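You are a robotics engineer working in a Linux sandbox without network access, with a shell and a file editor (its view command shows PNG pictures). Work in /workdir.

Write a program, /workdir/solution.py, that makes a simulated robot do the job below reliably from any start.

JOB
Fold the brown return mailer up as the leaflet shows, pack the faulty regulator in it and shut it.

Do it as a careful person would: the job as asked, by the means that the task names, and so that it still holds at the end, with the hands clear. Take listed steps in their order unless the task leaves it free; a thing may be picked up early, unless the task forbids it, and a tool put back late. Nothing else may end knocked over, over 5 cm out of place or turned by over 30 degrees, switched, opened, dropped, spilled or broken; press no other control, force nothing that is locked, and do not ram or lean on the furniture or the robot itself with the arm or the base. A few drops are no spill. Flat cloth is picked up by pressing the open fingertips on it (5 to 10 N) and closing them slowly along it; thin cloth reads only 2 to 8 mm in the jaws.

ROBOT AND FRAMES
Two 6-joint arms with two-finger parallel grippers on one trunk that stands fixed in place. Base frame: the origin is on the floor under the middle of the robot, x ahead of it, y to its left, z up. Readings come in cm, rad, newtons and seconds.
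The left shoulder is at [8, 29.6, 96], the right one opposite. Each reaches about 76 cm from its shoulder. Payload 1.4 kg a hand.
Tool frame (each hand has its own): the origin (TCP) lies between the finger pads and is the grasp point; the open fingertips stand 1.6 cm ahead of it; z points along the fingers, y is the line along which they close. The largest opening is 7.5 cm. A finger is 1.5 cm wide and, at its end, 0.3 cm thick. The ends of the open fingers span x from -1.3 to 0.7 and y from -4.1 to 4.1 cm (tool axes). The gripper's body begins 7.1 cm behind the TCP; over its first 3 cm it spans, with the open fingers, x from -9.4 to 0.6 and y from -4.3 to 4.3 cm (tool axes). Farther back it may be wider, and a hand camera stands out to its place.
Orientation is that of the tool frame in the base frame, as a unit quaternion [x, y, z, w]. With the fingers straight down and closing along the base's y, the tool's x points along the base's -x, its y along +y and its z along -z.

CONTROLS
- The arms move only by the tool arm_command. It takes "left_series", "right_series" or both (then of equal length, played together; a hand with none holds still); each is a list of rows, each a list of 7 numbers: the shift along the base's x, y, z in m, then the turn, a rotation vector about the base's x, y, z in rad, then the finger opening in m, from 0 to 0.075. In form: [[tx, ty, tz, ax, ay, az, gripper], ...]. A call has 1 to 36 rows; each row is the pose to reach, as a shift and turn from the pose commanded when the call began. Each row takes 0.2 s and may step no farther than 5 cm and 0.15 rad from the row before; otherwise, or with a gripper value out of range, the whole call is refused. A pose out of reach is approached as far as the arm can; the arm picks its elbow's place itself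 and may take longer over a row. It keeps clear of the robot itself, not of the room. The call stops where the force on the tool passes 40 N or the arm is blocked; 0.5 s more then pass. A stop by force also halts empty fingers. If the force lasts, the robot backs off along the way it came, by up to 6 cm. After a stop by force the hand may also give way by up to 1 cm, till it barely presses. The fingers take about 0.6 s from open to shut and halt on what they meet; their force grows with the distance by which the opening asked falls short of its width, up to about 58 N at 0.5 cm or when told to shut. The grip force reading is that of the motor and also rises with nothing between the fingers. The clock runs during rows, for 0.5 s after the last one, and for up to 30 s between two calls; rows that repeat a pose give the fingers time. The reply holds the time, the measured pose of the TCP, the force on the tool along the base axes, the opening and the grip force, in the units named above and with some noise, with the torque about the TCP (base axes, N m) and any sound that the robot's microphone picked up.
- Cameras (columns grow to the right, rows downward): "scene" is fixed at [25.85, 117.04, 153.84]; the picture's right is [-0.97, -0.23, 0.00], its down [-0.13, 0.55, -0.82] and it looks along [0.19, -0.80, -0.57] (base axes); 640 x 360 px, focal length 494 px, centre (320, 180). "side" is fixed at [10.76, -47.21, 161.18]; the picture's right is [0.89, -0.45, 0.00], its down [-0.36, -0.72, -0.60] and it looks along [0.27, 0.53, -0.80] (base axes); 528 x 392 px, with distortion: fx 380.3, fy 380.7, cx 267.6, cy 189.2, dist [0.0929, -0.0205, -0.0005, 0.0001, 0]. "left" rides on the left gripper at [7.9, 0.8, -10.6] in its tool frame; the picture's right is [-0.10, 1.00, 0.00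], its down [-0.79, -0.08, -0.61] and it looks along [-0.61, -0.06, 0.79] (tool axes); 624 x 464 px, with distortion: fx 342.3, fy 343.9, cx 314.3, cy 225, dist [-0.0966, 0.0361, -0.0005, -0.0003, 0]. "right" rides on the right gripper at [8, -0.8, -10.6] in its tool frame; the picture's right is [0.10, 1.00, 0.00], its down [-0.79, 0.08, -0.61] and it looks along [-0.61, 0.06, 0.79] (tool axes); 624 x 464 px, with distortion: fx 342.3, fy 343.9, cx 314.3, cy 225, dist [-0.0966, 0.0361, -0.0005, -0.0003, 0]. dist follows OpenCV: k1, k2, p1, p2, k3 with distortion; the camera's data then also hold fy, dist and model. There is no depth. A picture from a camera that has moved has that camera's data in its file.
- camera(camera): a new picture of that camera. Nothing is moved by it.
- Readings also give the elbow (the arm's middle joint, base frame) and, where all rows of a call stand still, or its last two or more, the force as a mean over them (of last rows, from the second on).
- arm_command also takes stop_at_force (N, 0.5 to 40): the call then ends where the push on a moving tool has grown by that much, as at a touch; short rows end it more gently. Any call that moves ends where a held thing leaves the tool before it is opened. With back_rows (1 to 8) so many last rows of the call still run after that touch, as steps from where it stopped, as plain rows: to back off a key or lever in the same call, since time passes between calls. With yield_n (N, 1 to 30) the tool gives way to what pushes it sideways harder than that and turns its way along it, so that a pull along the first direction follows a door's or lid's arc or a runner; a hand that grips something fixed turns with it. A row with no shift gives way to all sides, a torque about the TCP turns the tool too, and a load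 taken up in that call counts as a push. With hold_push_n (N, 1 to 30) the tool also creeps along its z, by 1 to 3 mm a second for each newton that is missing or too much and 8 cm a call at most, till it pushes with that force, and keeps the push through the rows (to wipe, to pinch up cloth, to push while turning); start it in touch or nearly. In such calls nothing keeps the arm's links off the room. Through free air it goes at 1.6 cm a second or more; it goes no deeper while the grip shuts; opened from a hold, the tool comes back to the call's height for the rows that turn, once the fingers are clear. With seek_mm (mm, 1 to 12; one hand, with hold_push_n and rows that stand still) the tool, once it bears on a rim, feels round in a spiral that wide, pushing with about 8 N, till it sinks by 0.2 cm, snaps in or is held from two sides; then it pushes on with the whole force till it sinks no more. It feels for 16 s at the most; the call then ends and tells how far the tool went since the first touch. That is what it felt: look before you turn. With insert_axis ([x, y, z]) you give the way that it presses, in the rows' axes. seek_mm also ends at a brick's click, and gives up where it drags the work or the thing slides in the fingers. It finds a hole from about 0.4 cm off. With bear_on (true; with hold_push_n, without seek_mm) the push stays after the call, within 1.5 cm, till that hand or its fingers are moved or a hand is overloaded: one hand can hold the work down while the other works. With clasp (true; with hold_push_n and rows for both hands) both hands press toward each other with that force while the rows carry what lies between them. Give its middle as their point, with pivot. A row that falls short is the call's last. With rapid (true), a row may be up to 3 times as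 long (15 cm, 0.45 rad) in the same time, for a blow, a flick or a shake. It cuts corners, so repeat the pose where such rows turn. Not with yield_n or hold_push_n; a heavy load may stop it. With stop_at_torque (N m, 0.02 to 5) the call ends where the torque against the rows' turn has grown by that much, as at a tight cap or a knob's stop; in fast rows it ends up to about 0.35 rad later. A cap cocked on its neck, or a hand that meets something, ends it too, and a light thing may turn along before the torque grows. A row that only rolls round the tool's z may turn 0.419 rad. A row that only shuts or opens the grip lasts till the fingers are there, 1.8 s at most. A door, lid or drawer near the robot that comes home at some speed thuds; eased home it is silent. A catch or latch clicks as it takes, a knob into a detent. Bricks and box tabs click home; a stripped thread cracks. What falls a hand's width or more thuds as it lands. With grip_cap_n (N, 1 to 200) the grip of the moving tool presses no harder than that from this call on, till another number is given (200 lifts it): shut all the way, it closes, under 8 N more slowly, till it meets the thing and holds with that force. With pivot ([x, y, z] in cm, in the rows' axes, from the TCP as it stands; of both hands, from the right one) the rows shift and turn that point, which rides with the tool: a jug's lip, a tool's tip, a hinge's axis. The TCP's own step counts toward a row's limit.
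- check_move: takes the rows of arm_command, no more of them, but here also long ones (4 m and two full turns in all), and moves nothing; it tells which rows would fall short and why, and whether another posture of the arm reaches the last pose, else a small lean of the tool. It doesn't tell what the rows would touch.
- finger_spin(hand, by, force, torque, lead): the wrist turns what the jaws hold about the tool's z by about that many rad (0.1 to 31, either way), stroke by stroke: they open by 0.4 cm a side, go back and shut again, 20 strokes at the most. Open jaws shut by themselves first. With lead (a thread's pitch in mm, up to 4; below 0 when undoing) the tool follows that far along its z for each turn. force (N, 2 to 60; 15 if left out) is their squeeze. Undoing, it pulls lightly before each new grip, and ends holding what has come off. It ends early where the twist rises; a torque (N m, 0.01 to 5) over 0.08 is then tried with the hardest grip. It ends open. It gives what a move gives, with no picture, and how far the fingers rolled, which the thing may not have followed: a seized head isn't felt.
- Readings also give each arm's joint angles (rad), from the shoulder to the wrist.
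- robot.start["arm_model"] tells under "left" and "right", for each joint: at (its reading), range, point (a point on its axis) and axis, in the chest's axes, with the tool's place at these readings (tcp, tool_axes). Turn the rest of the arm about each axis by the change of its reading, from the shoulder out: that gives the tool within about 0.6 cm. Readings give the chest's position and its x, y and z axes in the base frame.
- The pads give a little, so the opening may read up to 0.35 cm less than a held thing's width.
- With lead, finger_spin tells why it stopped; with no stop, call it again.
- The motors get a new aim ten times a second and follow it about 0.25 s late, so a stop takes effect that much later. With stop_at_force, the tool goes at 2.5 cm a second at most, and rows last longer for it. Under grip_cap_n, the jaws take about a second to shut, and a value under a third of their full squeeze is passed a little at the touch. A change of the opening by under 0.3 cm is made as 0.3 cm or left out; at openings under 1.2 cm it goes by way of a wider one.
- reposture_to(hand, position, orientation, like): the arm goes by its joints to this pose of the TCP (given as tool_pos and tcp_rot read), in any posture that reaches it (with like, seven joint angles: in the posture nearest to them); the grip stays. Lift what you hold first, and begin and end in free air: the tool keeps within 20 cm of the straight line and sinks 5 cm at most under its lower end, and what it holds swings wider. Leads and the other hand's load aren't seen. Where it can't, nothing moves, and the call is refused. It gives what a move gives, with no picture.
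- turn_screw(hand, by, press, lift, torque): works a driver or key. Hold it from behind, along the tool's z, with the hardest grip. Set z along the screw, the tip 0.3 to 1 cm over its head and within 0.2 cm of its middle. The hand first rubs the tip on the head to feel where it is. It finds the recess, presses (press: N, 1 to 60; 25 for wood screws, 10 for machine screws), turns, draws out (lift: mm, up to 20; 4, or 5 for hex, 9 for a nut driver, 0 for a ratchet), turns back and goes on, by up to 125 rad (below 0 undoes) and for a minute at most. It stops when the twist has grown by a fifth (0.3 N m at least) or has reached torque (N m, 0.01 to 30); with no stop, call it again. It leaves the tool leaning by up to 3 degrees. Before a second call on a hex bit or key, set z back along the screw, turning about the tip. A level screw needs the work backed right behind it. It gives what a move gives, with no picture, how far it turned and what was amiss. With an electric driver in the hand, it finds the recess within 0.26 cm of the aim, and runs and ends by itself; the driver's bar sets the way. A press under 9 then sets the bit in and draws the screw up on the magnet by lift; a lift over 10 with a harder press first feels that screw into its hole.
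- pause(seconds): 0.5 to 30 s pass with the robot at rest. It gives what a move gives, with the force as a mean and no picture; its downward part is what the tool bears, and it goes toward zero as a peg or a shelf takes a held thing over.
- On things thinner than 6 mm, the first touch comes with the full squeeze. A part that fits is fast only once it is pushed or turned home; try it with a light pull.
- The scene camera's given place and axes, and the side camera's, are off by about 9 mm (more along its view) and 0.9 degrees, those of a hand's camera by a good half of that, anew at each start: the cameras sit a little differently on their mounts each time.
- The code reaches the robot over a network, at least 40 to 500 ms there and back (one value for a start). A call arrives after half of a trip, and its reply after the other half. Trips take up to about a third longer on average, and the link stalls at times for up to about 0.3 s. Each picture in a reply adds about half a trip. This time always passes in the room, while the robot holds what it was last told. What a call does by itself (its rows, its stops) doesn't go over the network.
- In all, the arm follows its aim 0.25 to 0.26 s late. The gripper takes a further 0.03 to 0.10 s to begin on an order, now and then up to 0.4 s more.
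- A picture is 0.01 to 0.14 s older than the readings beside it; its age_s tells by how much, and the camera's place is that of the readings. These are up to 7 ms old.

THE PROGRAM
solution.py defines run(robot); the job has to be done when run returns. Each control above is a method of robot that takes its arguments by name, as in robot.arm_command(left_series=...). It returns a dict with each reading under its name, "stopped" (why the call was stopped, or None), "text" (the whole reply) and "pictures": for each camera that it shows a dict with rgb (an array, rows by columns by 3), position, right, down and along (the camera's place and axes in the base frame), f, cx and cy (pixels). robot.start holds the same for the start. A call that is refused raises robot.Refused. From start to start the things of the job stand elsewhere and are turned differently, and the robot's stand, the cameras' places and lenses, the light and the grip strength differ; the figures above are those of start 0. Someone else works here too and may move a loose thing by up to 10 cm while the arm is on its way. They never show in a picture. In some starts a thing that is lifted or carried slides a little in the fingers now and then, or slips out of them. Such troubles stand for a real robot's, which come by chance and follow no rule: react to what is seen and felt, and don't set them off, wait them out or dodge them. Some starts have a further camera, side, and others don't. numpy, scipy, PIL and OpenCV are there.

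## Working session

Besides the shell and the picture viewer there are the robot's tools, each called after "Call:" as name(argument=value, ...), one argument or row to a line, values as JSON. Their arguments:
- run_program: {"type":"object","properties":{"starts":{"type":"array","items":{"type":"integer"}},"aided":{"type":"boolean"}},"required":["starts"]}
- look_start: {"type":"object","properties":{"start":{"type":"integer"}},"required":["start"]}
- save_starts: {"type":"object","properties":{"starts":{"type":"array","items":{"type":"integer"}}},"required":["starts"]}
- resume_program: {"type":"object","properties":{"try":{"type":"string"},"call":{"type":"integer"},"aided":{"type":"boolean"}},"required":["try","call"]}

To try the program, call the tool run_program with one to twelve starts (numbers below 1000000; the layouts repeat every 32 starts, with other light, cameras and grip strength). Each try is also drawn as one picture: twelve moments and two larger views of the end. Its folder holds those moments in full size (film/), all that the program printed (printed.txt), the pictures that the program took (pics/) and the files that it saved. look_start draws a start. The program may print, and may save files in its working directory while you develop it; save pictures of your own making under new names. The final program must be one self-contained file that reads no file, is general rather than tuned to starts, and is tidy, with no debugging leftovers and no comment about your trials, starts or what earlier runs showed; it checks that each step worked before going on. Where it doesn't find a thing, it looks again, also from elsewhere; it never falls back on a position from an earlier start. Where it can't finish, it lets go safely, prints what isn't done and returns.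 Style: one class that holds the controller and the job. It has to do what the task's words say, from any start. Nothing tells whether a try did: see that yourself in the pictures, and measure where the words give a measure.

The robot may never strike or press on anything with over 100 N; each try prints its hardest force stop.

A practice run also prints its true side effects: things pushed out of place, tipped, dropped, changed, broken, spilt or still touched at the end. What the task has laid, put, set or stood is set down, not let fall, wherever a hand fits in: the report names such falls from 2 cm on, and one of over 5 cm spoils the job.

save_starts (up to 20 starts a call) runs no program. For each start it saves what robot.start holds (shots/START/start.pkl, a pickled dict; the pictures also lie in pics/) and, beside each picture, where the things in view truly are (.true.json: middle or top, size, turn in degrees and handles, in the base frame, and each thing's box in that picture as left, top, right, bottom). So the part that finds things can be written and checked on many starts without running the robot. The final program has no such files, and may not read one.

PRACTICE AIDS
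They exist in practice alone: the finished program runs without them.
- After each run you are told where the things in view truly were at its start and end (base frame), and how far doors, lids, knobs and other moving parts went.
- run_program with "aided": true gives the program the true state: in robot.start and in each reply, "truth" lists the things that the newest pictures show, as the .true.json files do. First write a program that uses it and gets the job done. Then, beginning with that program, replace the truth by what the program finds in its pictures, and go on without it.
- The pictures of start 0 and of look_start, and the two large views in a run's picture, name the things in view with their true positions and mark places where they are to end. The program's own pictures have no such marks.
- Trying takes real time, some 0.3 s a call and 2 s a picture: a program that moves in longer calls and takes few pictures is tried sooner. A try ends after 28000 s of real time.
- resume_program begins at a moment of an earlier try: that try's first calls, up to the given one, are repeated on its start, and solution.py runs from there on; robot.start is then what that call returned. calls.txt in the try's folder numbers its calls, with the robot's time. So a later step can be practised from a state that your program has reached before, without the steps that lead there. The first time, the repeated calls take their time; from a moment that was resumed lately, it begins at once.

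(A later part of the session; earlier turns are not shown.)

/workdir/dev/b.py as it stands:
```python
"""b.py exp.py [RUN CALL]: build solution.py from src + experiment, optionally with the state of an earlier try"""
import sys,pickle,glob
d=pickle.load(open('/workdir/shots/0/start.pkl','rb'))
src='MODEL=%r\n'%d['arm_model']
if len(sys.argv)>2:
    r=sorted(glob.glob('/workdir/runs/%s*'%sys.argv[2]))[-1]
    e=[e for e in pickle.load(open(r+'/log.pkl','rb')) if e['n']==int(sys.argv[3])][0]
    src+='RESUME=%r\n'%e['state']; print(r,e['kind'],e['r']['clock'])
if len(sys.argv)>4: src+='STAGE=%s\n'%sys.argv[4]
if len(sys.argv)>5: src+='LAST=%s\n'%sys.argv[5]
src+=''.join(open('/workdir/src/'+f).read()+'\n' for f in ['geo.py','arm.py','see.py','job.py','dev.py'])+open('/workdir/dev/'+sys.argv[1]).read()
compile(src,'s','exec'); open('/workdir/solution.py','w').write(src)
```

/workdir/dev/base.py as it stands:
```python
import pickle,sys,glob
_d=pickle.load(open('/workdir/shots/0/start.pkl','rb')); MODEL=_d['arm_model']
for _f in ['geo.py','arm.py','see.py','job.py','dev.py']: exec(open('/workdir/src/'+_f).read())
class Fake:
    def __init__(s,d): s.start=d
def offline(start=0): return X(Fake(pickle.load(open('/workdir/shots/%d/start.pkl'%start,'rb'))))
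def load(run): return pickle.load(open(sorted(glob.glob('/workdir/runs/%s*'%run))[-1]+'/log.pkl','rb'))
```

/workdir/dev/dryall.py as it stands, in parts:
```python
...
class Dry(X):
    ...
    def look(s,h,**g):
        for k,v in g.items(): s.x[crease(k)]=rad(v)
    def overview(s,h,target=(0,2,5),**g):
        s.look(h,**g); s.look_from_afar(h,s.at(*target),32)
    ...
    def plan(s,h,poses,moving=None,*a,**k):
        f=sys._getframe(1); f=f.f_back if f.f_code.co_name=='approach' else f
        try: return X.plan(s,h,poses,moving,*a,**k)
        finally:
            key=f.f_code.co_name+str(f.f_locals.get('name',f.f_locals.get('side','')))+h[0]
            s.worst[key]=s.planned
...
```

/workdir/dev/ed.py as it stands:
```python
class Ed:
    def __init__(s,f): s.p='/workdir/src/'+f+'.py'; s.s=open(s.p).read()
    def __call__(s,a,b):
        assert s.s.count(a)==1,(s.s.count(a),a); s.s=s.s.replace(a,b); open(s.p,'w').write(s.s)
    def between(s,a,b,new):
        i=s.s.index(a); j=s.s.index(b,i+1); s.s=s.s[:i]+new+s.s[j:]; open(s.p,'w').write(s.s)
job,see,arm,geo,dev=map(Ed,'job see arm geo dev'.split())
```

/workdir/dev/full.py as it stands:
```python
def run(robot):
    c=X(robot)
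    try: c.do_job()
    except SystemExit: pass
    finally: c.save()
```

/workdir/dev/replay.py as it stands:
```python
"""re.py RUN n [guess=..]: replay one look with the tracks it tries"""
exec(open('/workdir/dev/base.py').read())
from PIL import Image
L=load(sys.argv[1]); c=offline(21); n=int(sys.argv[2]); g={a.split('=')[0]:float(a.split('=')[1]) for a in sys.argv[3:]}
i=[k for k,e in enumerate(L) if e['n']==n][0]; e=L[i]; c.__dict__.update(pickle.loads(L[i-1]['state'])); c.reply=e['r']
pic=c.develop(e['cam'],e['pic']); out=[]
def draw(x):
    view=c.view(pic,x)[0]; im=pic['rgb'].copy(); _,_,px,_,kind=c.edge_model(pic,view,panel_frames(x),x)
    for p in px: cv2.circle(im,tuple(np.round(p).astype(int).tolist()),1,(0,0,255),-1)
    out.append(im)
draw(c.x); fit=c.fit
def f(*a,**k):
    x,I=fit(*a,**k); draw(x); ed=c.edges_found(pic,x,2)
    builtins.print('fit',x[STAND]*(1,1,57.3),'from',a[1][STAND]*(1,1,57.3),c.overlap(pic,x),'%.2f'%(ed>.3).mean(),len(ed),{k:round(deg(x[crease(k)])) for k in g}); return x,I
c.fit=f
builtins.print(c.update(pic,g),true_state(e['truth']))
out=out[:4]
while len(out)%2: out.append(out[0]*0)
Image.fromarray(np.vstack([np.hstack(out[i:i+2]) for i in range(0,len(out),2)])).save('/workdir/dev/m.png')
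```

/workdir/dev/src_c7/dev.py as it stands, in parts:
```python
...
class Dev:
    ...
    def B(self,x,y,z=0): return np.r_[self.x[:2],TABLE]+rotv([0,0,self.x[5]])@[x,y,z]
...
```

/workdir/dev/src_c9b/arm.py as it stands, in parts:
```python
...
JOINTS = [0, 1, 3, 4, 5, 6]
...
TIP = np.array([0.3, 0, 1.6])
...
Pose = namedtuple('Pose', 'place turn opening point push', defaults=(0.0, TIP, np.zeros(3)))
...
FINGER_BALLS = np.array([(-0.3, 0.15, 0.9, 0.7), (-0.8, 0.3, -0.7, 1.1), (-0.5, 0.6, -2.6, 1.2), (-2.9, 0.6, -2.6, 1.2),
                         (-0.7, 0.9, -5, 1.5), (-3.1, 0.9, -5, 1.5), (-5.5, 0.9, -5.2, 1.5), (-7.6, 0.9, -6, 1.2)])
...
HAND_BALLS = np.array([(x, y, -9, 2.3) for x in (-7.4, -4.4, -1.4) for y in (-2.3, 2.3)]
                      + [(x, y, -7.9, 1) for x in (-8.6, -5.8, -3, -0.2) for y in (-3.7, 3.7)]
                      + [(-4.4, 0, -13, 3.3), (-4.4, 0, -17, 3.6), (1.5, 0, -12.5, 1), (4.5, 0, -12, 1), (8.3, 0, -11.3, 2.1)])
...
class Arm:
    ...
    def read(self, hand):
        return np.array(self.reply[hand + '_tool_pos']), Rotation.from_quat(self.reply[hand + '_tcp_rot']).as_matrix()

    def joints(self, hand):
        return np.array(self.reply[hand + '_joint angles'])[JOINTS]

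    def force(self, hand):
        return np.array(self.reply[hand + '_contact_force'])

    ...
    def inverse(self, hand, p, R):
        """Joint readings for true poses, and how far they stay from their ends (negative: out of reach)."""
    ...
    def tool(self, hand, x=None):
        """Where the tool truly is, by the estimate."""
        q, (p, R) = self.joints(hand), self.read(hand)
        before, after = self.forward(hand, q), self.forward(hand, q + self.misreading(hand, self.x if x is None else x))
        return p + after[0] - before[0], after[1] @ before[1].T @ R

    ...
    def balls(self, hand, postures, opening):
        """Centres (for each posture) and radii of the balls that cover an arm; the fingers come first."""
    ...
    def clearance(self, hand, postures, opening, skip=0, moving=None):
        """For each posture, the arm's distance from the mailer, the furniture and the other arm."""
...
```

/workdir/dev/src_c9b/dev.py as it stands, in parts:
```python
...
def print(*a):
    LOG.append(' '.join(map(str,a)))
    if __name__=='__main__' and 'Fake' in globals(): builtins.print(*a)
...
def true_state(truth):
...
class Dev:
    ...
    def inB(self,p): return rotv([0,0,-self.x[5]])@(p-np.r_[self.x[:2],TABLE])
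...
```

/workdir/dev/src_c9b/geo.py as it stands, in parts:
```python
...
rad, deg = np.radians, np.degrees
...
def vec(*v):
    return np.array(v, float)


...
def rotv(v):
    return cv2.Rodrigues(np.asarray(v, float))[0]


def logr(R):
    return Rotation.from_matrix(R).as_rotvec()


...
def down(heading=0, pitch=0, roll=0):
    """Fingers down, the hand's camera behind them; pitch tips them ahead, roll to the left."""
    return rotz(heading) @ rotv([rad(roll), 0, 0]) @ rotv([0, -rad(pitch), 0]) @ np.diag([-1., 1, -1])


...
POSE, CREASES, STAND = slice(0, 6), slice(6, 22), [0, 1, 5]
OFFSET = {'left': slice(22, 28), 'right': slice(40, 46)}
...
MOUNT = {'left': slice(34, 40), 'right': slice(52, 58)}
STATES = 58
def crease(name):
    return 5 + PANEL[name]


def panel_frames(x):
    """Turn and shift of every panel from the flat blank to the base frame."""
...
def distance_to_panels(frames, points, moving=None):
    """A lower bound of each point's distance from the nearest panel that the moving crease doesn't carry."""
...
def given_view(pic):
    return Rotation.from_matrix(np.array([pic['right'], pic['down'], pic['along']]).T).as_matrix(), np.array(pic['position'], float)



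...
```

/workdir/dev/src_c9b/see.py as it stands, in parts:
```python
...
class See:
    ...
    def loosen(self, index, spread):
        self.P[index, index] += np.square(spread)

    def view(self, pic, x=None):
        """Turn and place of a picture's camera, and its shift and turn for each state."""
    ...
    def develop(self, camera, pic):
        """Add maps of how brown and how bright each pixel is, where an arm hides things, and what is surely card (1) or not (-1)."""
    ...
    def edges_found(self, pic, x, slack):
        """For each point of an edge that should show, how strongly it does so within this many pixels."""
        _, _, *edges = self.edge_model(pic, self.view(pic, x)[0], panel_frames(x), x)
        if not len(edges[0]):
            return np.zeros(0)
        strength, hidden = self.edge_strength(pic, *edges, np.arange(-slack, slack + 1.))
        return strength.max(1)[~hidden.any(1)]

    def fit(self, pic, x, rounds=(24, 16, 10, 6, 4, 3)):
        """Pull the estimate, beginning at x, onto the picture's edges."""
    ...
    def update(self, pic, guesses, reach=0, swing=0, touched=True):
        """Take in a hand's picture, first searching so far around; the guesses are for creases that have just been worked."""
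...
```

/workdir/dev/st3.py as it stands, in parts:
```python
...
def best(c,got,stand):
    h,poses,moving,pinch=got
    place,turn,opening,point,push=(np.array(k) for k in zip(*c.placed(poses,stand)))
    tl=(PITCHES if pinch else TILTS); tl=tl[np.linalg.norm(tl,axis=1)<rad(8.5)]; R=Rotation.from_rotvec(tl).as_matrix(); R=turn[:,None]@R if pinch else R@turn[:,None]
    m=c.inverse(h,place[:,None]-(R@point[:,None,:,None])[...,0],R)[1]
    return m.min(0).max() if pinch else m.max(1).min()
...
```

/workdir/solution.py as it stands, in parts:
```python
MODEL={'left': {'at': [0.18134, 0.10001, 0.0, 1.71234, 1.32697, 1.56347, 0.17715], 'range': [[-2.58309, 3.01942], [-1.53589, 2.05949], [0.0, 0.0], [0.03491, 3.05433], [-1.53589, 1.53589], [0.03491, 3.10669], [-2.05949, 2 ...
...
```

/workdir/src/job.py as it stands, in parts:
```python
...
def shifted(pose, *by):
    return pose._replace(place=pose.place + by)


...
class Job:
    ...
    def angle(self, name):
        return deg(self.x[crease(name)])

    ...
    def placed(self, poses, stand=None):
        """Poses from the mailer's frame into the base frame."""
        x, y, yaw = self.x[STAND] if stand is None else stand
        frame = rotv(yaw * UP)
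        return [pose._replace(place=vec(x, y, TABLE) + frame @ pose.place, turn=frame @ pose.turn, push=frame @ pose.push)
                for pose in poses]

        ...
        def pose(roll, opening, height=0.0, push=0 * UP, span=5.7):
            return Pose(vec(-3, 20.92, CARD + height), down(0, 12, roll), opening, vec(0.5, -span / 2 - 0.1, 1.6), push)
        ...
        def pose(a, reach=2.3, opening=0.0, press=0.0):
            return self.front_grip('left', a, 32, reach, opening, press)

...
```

View /workdir/dev/m.png

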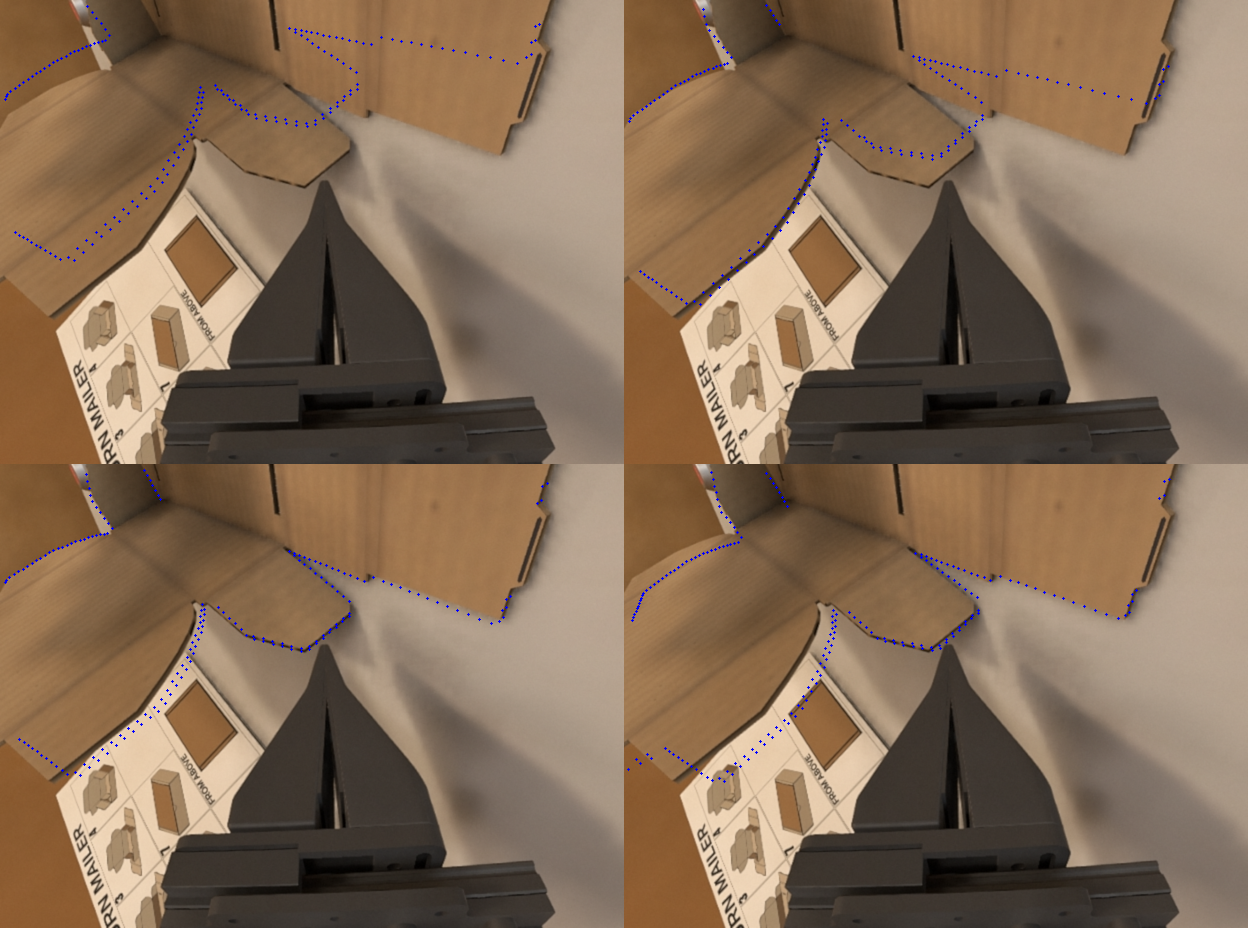

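```bash
cd /workdir; python3 - <<'E'
exec(open('/workdir/dev/base.py').read())
L=load('067_start0')
for e in L:
    if e['n'] in (128,129,130,131,132,134,139,141,143,163):
        r=e['r']; x=pickle.loads(e['state'])['x']
        builtins.print(e['n'],e['kind'],deg(np.array(r['left_joint angles'])[JOINTS]).round(0),r['left_tool_pos'],r['left_contact_force'],r['left_moment'],'off',deg(x[OFFSET['left']]).round(1),e['pic'].get('age_s') if 'pic' in e else '')
builtins.print(deg(np.array(MODEL['left']['range'])[JOINTS]).round(0).tolist())
E
sed -n '/^129 /,/^130 /p' runs/067_start0/calls.txt
```

```text
128 pic [-27.  21. 125.  21.  51. -14.] [37.44, 35.07, 82.26] [1.0, 0.1, -3.2] [0.05, 0.02, 0.08] off [-2.7  0.1  1.1  4.2 -0.3 -0.6] 0.032
129 move [-24.  74.  41.  73.  42. -25.] [51.75, 37.95, 79.03] [-8.7, -5.7, 2.0] [0.08, -0.03, -0.01] off [-2.7  0.1  1.1  4.2 -0.3 -0.6] 
130 pic [-24.  74.  41.  73.  42. -25.] [51.75, 37.95, 79.03] [-8.7, -5.7, 2.0] [0.08, -0.03, -0.01] off [-2.7  0.2  0.9  4.2 -0.2 -0.6] 0.035
131 move [-25.  78.  36.  73.  34. -31.] [53.55, 38.34, 79.14] [-2.8, -2.6, 0.2] [0.08, 0.11, -0.01] off [-2.7  0.2  0.9  4.2 -0.2 -0.6] 
132 pic [-25.  78.  36.  73.  34. -31.] [53.55, 38.34, 79.14] [-2.8, -2.6, 0.2] [0.08, 0.11, -0.01] off [-2.7  0.1  1.   4.3 -0.2 -0.6] 0.039
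134 pic [-25.  79.  34.  74.  39. -28.] [53.02, 38.76, 78.36] [5.7, 1.9, -2.7] [0.1, -0.43, 0.0] off [-2.7  0.1  1.   4.3 -0.2 -0.6] 0.029
139 pic [-31.  45.  98.  38.  36.  -8.] [43.47, 37.49, 81.06] [1.5, 0.3, -2.7] [0.05, 0.02, 0.03] off [-2.7  0.1  0.9  4.3 -0.3 -0.5] 0.026
141 pic [-24.  75.  41.  74.  42. -24.] [51.88, 37.88, 78.85] [-8.0, -4.1, 1.8] [-0.01, -0.06, 0.05] off [-2.6  0.2  0.9  4.3 -0.2 -0.5] 0.038
143 pic [-23.  78.  32.  72.  40. -28.] [55.13, 38.23, 79.61] [-7.7, -3.3, 1.2] [0.02, -0.03, 0.06] off [-2.6  0.2  0.9  4.3 -0.2 -0.5] 0.045
163 pic [-27.  65.  62.  66.  39. -27.] [47.59, 38.22, 79.29] [-2.1, -1.8, 1.5] [0.11, 0.04, -0.01] off [-2.7  0.1  0.9  4.4 -0.2 -0.5] 0.027
[[-148.0, 173.0], [-88.0, 118.0], [2.0, 175.0], [-88.0, 88.0], [2.0, 178.0], [-118.0, 118.0]]
129 319.1 s arm_command
130 319.2 s camera
```

```bash
cd /workdir; cat > dev/camfit.py <<'E'
"""camfit.py RUN n...: the camera's true pose against the estimate's and the readings', the mailer set to the truth"""
exec(open('/workdir/dev/base.py').read())
L=load(sys.argv[1]); c=offline(21)
for n in map(int,sys.argv[2:]):
    i=[k for k,e in enumerate(L) if e['n']==n][0]; e=L[i]; c.__dict__.update(pickle.loads(e['state'])); c.reply=e['r']; h=e['cam']
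    pic=c.develop(h,e['pic']); pose,ang=true_state(e['truth']); x0=c.x.copy()
    est=c.view(pic)[0]; best=None
    c.x[STAND]=pose[0],pose[1],rad(pose[3])
    for k,v in ang.items(): c.x[crease(k)]=rad(v)
    if 'lid' not in ang: c.x[crease('lid')]=0
    c.P=np.eye(STATES)*1e-8; c.P[MOUNT[h],MOUNT[h]]=np.diag([2,2,2,.1,.1,.1])**2
    rng=np.random.default_rng(0)
    for t in range(25):
        x=c.x.copy(); x[MOUNT[h]]+=rng.normal(0,1,6)*(1,1,1,.05,.05,.05)*(t>0)
        x,_=c.fit(pic,x,(40,30,24,16,10,6,4,3)); s=(c.edges_found(pic,x,1)>.3).mean()
        if best is None or s>best[0]: best=s,x
    R,t=c.view(pic,best[1])[0]; G=given_view(pic)
    builtins.print(n,'%.2f'%best[0],'q',deg(c.joints(h)).round(0),'true-read',t-G[1],deg(logr(R@G[0].T)).round(1),'est-read',est[1]-G[1],deg(logr(est[0]@G[0].T)).round(1))
E
python3 dev/camfit.py 067_start0 123 128 130 132 134 139 141 163
```

```text
123 0.90 q [-32.  25. 125.  33.  54. -20.] true-read [ 1.56 -0.75  0.99] [-3.3  3.7 -0.3] est-read [-1.32 -0.63  0.89] [-3.4  3.5  2.7]
128 0.91 q [-27.  21. 125.  21.  51. -14.] true-read [ 1.2  -0.94  0.78] [-2.7  4.4 -0.6] est-read [-1.58 -0.44  0.66] [-2.9  4.1  2.6]
130 0.87 q [-24.  74.  41.  73.  42. -25.] true-read [-0.12 -1.32 -0.02] [-3.9  8.1 -0.1] est-read [-1.6   0.65  0.61] [-2.3  4.4  2.7]
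132 0.95 q [-25.  78.  36.  73.  34. -31.] true-read [ 0.7  -1.48  0.94] [-2.9  4.4 -0.3] est-read [-1.65  0.56  0.91] [-2.9  3.9  3. ]
134 0.91 q [-25.  79.  34.  74.  39. -28.] true-read [ 0.58 -1.25  0.95] [-2.7  4.6 -0.2] est-read [-1.61  0.59  0.95] [-2.7  4.1  3. ]
139 0.97 q [-31.  45.  98.  38.  36.  -8.] true-read [ 1.7  -0.74  1.18] [-3.1  4.3 -0.2] est-read [-1.13  0.08  1.07] [-3.2  3.7  3.1]
141 0.88 q [-24.  75.  41.  74.  42. -24.] true-read [-0.23 -1.4  -0.15] [-4.2  8.7 -0.1] est-read [-1.59  0.62  0.7 ] [-2.   4.7  2.7]
163 0.84 q [-27.  65.  62.  66.  39. -27.] true-read [ 1.67 -0.83  1.09] [-2.7  3.7 -0.5] est-read [-1.41  0.29  1.33] [-2.5  4.1  3. ]
```

```bash
cd /workdir; python3 dev/replay.py 067_start9 291 tuck=68 lid=2 | cut -c1-150; python3 dev/replay.py 067_start9 291 tuck=50 lid=2 | cut -c1-150; python3 - <<'E'
exec(open('/workdir/dev/base.py').read())
for run,n in (('067_start6',254),('067_start4',212),('067_start0',267),('067_start8',235)):
    L=load(run); c=offline(21); e=[e for e in L if e['n']==n][0]; c.__dict__.update(pickle.loads(e['state'])); c.reply=e['r']
    cen,rad_=c.balls('right',c.joints('right')[None]+c.x[OFFSET['right']],5)
    d=distance_to_panels(panel_frames(c.x),cen)[0]-rad_; p,R=c.tool('right'); B=rotv([0,0,-c.x[5]])
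    builtins.print(run,e['stack'][:3],'tip',c.inB(p+R@TIP),'z',B@R[:,2],'x',B@R[:,0],'back %.0f lid %.0f'%(c.angle('back'),c.angle('lid')),c.force('right'))
    builtins.print('   ',[(int(i),c.inB(cen[0,i]).round(0).tolist(),round(float(d[i]),1)) for i in np.argsort(d) if i>=16][:5], d[-8:].round(1))
E
```

```text
fit [ 42.    11.02 -85.02] from [ 42.08  11.05 -85.16] (np.int64(608), np.int64(11)) 0.89 362 {'tuck': 63, 'lid': 2}
fit [ 41.99  11.01 -85.02] from [ 42.    11.02 -85.02] (np.int64(608), np.int64(11)) 0.89 362 {'tuck': 63, 'lid': 2}
True (array([ 42.5 ,  10.9 ,  74.1 , -85.43,   0.  ]), {'tuck': 65.7, 'lid': 1.5, 'wingL': 0.1, 'topL': 88.7, 'wingR': -0.1, 'front': 90.3, 'innerL': 
fit [ 42.    11.02 -85.02] from [ 42.08  11.05 -85.16] (np.int64(608), np.int64(11)) 0.89 362 {'tuck': 63, 'lid': 2}
fit [ 41.99  11.02 -85.02] from [ 42.    11.02 -85.02] (np.int64(608), np.int64(11)) 0.89 362 {'tuck': 63, 'lid': 2}
True (array([ 42.5 ,  10.9 ,  74.1 , -85.43,   0.  ]), {'tuck': 65.7, 'lid': 1.5, 'wingL': 0.1, 'topL': 88.7, 'wingR': -0.1, 'front': 90.3, 'innerL': 
067_start6 ['go', 'move', 'pack'] tip [-0.27  0.23  1.66] z [-0.55  0.14 -0.82] x [ 0.81 -0.16 -0.57] back 89 lid -1 [-5.8 -4.9  6. ]
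    [(22, [-1.0, 4.0, 15.0], 0.8), (35, [5.0, -0.0, 20.0], 0.9), (24, [1.0, 4.0, 13.0], 1.2), (16, [-0.0, 2.0, 15.0], 1.2), (26, [3.0, 3.0, 11.0], 1.7)] [ 0.9  2.7  6.2 10.8 15.5 20.2 24.9 29.7]
067_start4 ['go', 'move', 'pack'] tip [-0.07  0.    1.4 ] z [-0.64  0.02 -0.77] x [ 0.77  0.01 -0.64] back 90 lid -0 [-1.1 -1.2  3.2]
    [(35, [7.0, 1.0, 19.0], -0.0), (28, [6.0, 4.0, 9.0], 1.1), (26, [3.0, 4.0, 11.0], 1.1), (24, [1.0, 4.0, 13.0], 1.2), (22, [-1.0, 3.0, 14.0], 1.2)] [-0.   1.5  5.1  9.7 14.3 19.1 23.8 28.5]
067_start0 ['go', 'move', 'pack'] tip [ 0.1  -0.26  1.59] z [-0.54  0.12 -0.83] x [ 0.81 -0.17 -0.56] back 89 lid -1 [-3.5 -3.4 10. ]
    [(35, [5.0, -1.0, 20.0], 0.8), (22, [-1.0, 4.0, 14.0], 1.0), (16, [0.0, 2.0, 14.0], 1.4), (24, [1.0, 3.0, 13.0], 1.5), (18, [3.0, 2.0, 13.0], 1.9)] [ 0.8  2.5  6.  10.6 15.2 19.9 24.6 29.4]
067_start8 ['go', 'move', 'pack'] tip [ 0.08 -0.36  1.43] z [-0.62  0.14 -0.77] x [ 0.75 -0.16 -0.64] back 90 lid -1 [-5.9 -4.9  7.3]
    [(35, [7.0, -1.0, 19.0], 1.3), (22, [0.0, 3.0, 14.0], 1.4), (24, [2.0, 3.0, 13.0], 1.8), (16, [1.0, 2.0, 14.0], 1.8), (26, [4.0, 2.0, 11.0], 2.2)] [ 1.3  3.2  6.7 11.2 15.8 20.4 25.1 29.8]
```

```bash
cd /workdir; python3 - <<'E'
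exec(open('/workdir/dev/base.py').read())
for run,n in (('067_start6',254),('067_start8',235)):
    L=load(run); c=offline(21); e=[e for e in L if e['n']==n][0]; c.__dict__.update(pickle.loads(e['state'])); c.reply=e['r']
    for pitch in (10,20,30,40,48):
        s=''
        for skew in (-35,-25,-12,0,12,25,35):
            put=Pose(vec(0,-0.3,1.17),down(180+skew,pitch)); P=c.placed([put,shifted(put,0,-1,6.5)])
            q,m=c.inverse('right',np.array([p.place-p.turn@TIP for p in P]),np.array([p.turn for p in P]))
            cen,r=c.balls('right',q+c.x[OFFSET['right']],6.5); d=distance_to_panels(panel_frames(c.x),cen)-r
            s+=' %3d: m%.1f f%.1f h%.1f w%.1f |'%(skew,m.min(),d[:,8:16].min(),d[:,16:35].min(),d[:,35:].min())
        builtins.print(pitch,s)
E
```

```text
10  -35: m-0.5 f-0.3 h-0.0 w0.8 | -25: m-0.5 f0.3 h0.7 w1.0 | -12: m-0.5 f0.7 h1.9 w1.3 |   0: m-0.5 f0.7 h3.3 w1.6 |  12: m-0.5 f0.7 h3.1 w1.9 |  25: m-0.5 f0.7 h1.6 w2.2 |  35: m-0.5 f0.7 h0.0 w2.4 |
20  -35: m0.2 f-1.2 h-0.9 w0.6 | -25: m0.2 f-1.0 h-0.4 w0.3 | -12: m0.1 f-0.2 h0.4 w-0.1 |   0: m-0.0 f0.3 h1.3 w-0.4 |  12: m-0.1 f0.6 h1.3 w-0.4 |  25: m-0.3 f0.8 h0.1 w0.0 |  35: m-0.4 f0.7 h-1.1 w0.4 |
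30  -35: m0.8 f-0.3 h0.4 w2.6 | -25: m0.7 f-0.2 h0.5 w1.8 | -12: m0.6 f0.1 h0.9 w0.7 |   0: m0.4 f0.3 h1.3 w-0.3 |  12: m0.1 f-0.1 h0.5 w-1.4 |  25: m-0.2 f0.3 h-0.8 w-1.7 |  35: m-0.4 f0.7 h-1.4 w-1.1 |
40  -35: m1.1 f-0.1 h1.2 w4.6 | -25: m1.1 f-0.1 h1.4 w3.3 | -12: m1.0 f0.0 h1.3 w1.6 |   0: m0.8 f0.3 h1.3 w-0.1 |  12: m0.4 f-0.4 h0.2 w-1.8 |  25: m-0.1 f-0.5 h-1.2 w-3.1 |  35: m-0.5 f0.4 h-0.9 w-2.6 |
48  -35: m1.2 f-0.6 h1.3 w6.2 | -25: m1.1 f-0.6 h1.6 w4.7 | -12: m1.0 f-0.5 h1.5 w2.6 |   0: m0.8 f-0.1 h1.2 w0.6 |  12: m0.6 f-0.5 h-0.1 w-1.5 |  25: m-0.1 f-0.9 h-1.1 w-3.4 |  35: m-0.6 f-0.1 h-0.5 w-2.6 |
10  -35: m-1.0 f1.0 h2.1 w2.6 | -25: m-1.0 f1.3 h2.8 w2.8 | -12: m-1.0 f1.7 h3.7 w3.0 |   0: m-1.0 f1.9 h3.7 w3.3 |  12: m-1.0 f1.7 h3.7 w3.6 |  25: m-1.0 f1.5 h3.7 w3.9 |  35: m-1.0 f1.2 h2.1 w4.1 |
20  -35: m-0.3 f-0.4 h0.1 w1.2 | -25: m-0.3 f0.2 h0.7 w1.1 | -12: m-0.4 f0.7 h1.9 w1.1 |   0: m-0.5 f0.7 h3.0 w1.1 |  12: m-0.6 f0.7 h3.1 w1.3 |  25: m-0.8 f0.6 h2.2 w1.6 |  35: m-0.9 f0.6 h0.9 w1.9 |
30  -35: m0.4 f-0.3 h-0.1 w2.2 | -25: m0.3 f-0.2 h0.0 w1.4 | -12: m0.2 f0.1 h0.4 w0.3 |   0: m0.0 f0.3 h0.9 w-0.8 |  12: m-0.2 f0.5 h1.0 w-0.9 |  25: m-0.5 f0.2 h1.4 w-0.4 |  35: m-0.8 f0.1 h0.9 w0.2 |
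40  -35: m1.0 f-0.0 h1.1 w4.1 | -25: m0.9 f-0.0 h0.9 w2.9 | -12: m0.7 f0.0 h0.8 w1.2 |   0: m0.5 f0.2 h0.9 w-0.4 |  12: m0.1 f-0.4 h-0.2 w-2.0 |  25: m-0.4 f0.2 h0.0 w-1.9 |  35: m-0.8 f-0.3 h1.0 w-1.2 |
48  -35: m1.1 f-0.5 h1.2 w5.8 | -25: m1.1 f-0.6 h1.6 w4.4 | -12: m1.0 f-0.5 h1.2 w2.3 |   0: m0.8 f-0.1 h0.9 w0.3 |  12: m0.3 f-0.6 h-0.1 w-1.6 |  25: m-0.3 f0.2 h0.0 w-2.1 |  35: m-0.8 f-0.9 h1.0 w-1.1 |
```

```bash
cd /workdir; python3 - <<'E'
exec(open('/workdir/dev/ed.py').read())
arm("""                      + [(-4.4, 0, -13, 3.3), (-4.4, 0, -17, 3.6), (1.5, 0, -12.5, 1), (4.5, 0, -12, 1), (8.3, 0, -11.3, 2.1)])
""","""                      + [(-4.4, 0, -13, 3.3), (-4.4, 0, -17, 3.6), (1.5, 0, -12.5, 1), (4.5, 0, -12, 1), (8.3, 0, -11.3, 2.1)])
FINGER_ENDS, WHOLE_HAND = 8, 2 * len(FINGER_BALLS) + len(HAND_BALLS)
""")
arm("FINGER_ENDS = 8\nHAND","HAND")
job("""            return min(margin.min(), 0.3) + 0.15 * min(self.clearance(hand, q[2:], 6.5, FINGER_ENDS).min(), 1) - abs(put.turn[0, 1]) / 10
""","""            hand_gap, wrist_gap = (self.clearance(hand, q[2:], 6.5, skip).min() for skip in (FINGER_ENDS, WHOLE_HAND))
            return min(margin.min(), 0.3) + 0.15 * min(hand_gap, 1) + 0.06 * min(wrist_gap, 3)
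""")
job("self.look(hand, tuck=68, lid=self.angle('lid'))","self.overview(hand, (0, 3, 12), tuck=68, lid=self.angle('lid'))")
job("""                return self.plan(hand, self.placed(make()), moving, pinch)[1:]
""","""                return self.plan(hand, self.placed(make()), moving, pinch)[1:]
            self.loosen(STAND, vec(1.5, 1.5, rad(4)))
""")
E
python3 dev/dryall.py 0 8 12 13 15 23 26 2>&1 | tail; python3 dev/b.py full.py
```

```text
0 err [1. 0. 0.] e25 A [42. 15.] B [ 42.    11.   -84.01] str 1 room 3.1 25s [] 
8 err [1. 2. 0.] e38 A [47.5 15. ] B [ 45.    11.   -87.91] str 2 room 7.6 20s [] 
12 err [2. 2. 0.] e34 A [43.5 15. ] B [ 42.    11.   -84.01] str 4 room 0.7 27s [] 
13 err [0. 1. 0.] e24 A [40.5 15. ] B [ 42.    11.   -84.01] str 1 room 3.6 20s [] 
15 err [1. 2. 0.] e32 A [43. 20.] B [ 41.17  16.   -82.92] str 5 room 6.1 22s [] packr:0/0.39/-1.0
23 err [0. 1. 1.] e32 A [43. 17.] B [ 42.    11.   -84.01] str 3 room 0.6 21s [] packr:4/0.18/-1.9
26 err [1. 2. 0.] e26 A [43. 15.] B [ 42.    11.   -84.01] str 3 room -0.3 20s [] 
```

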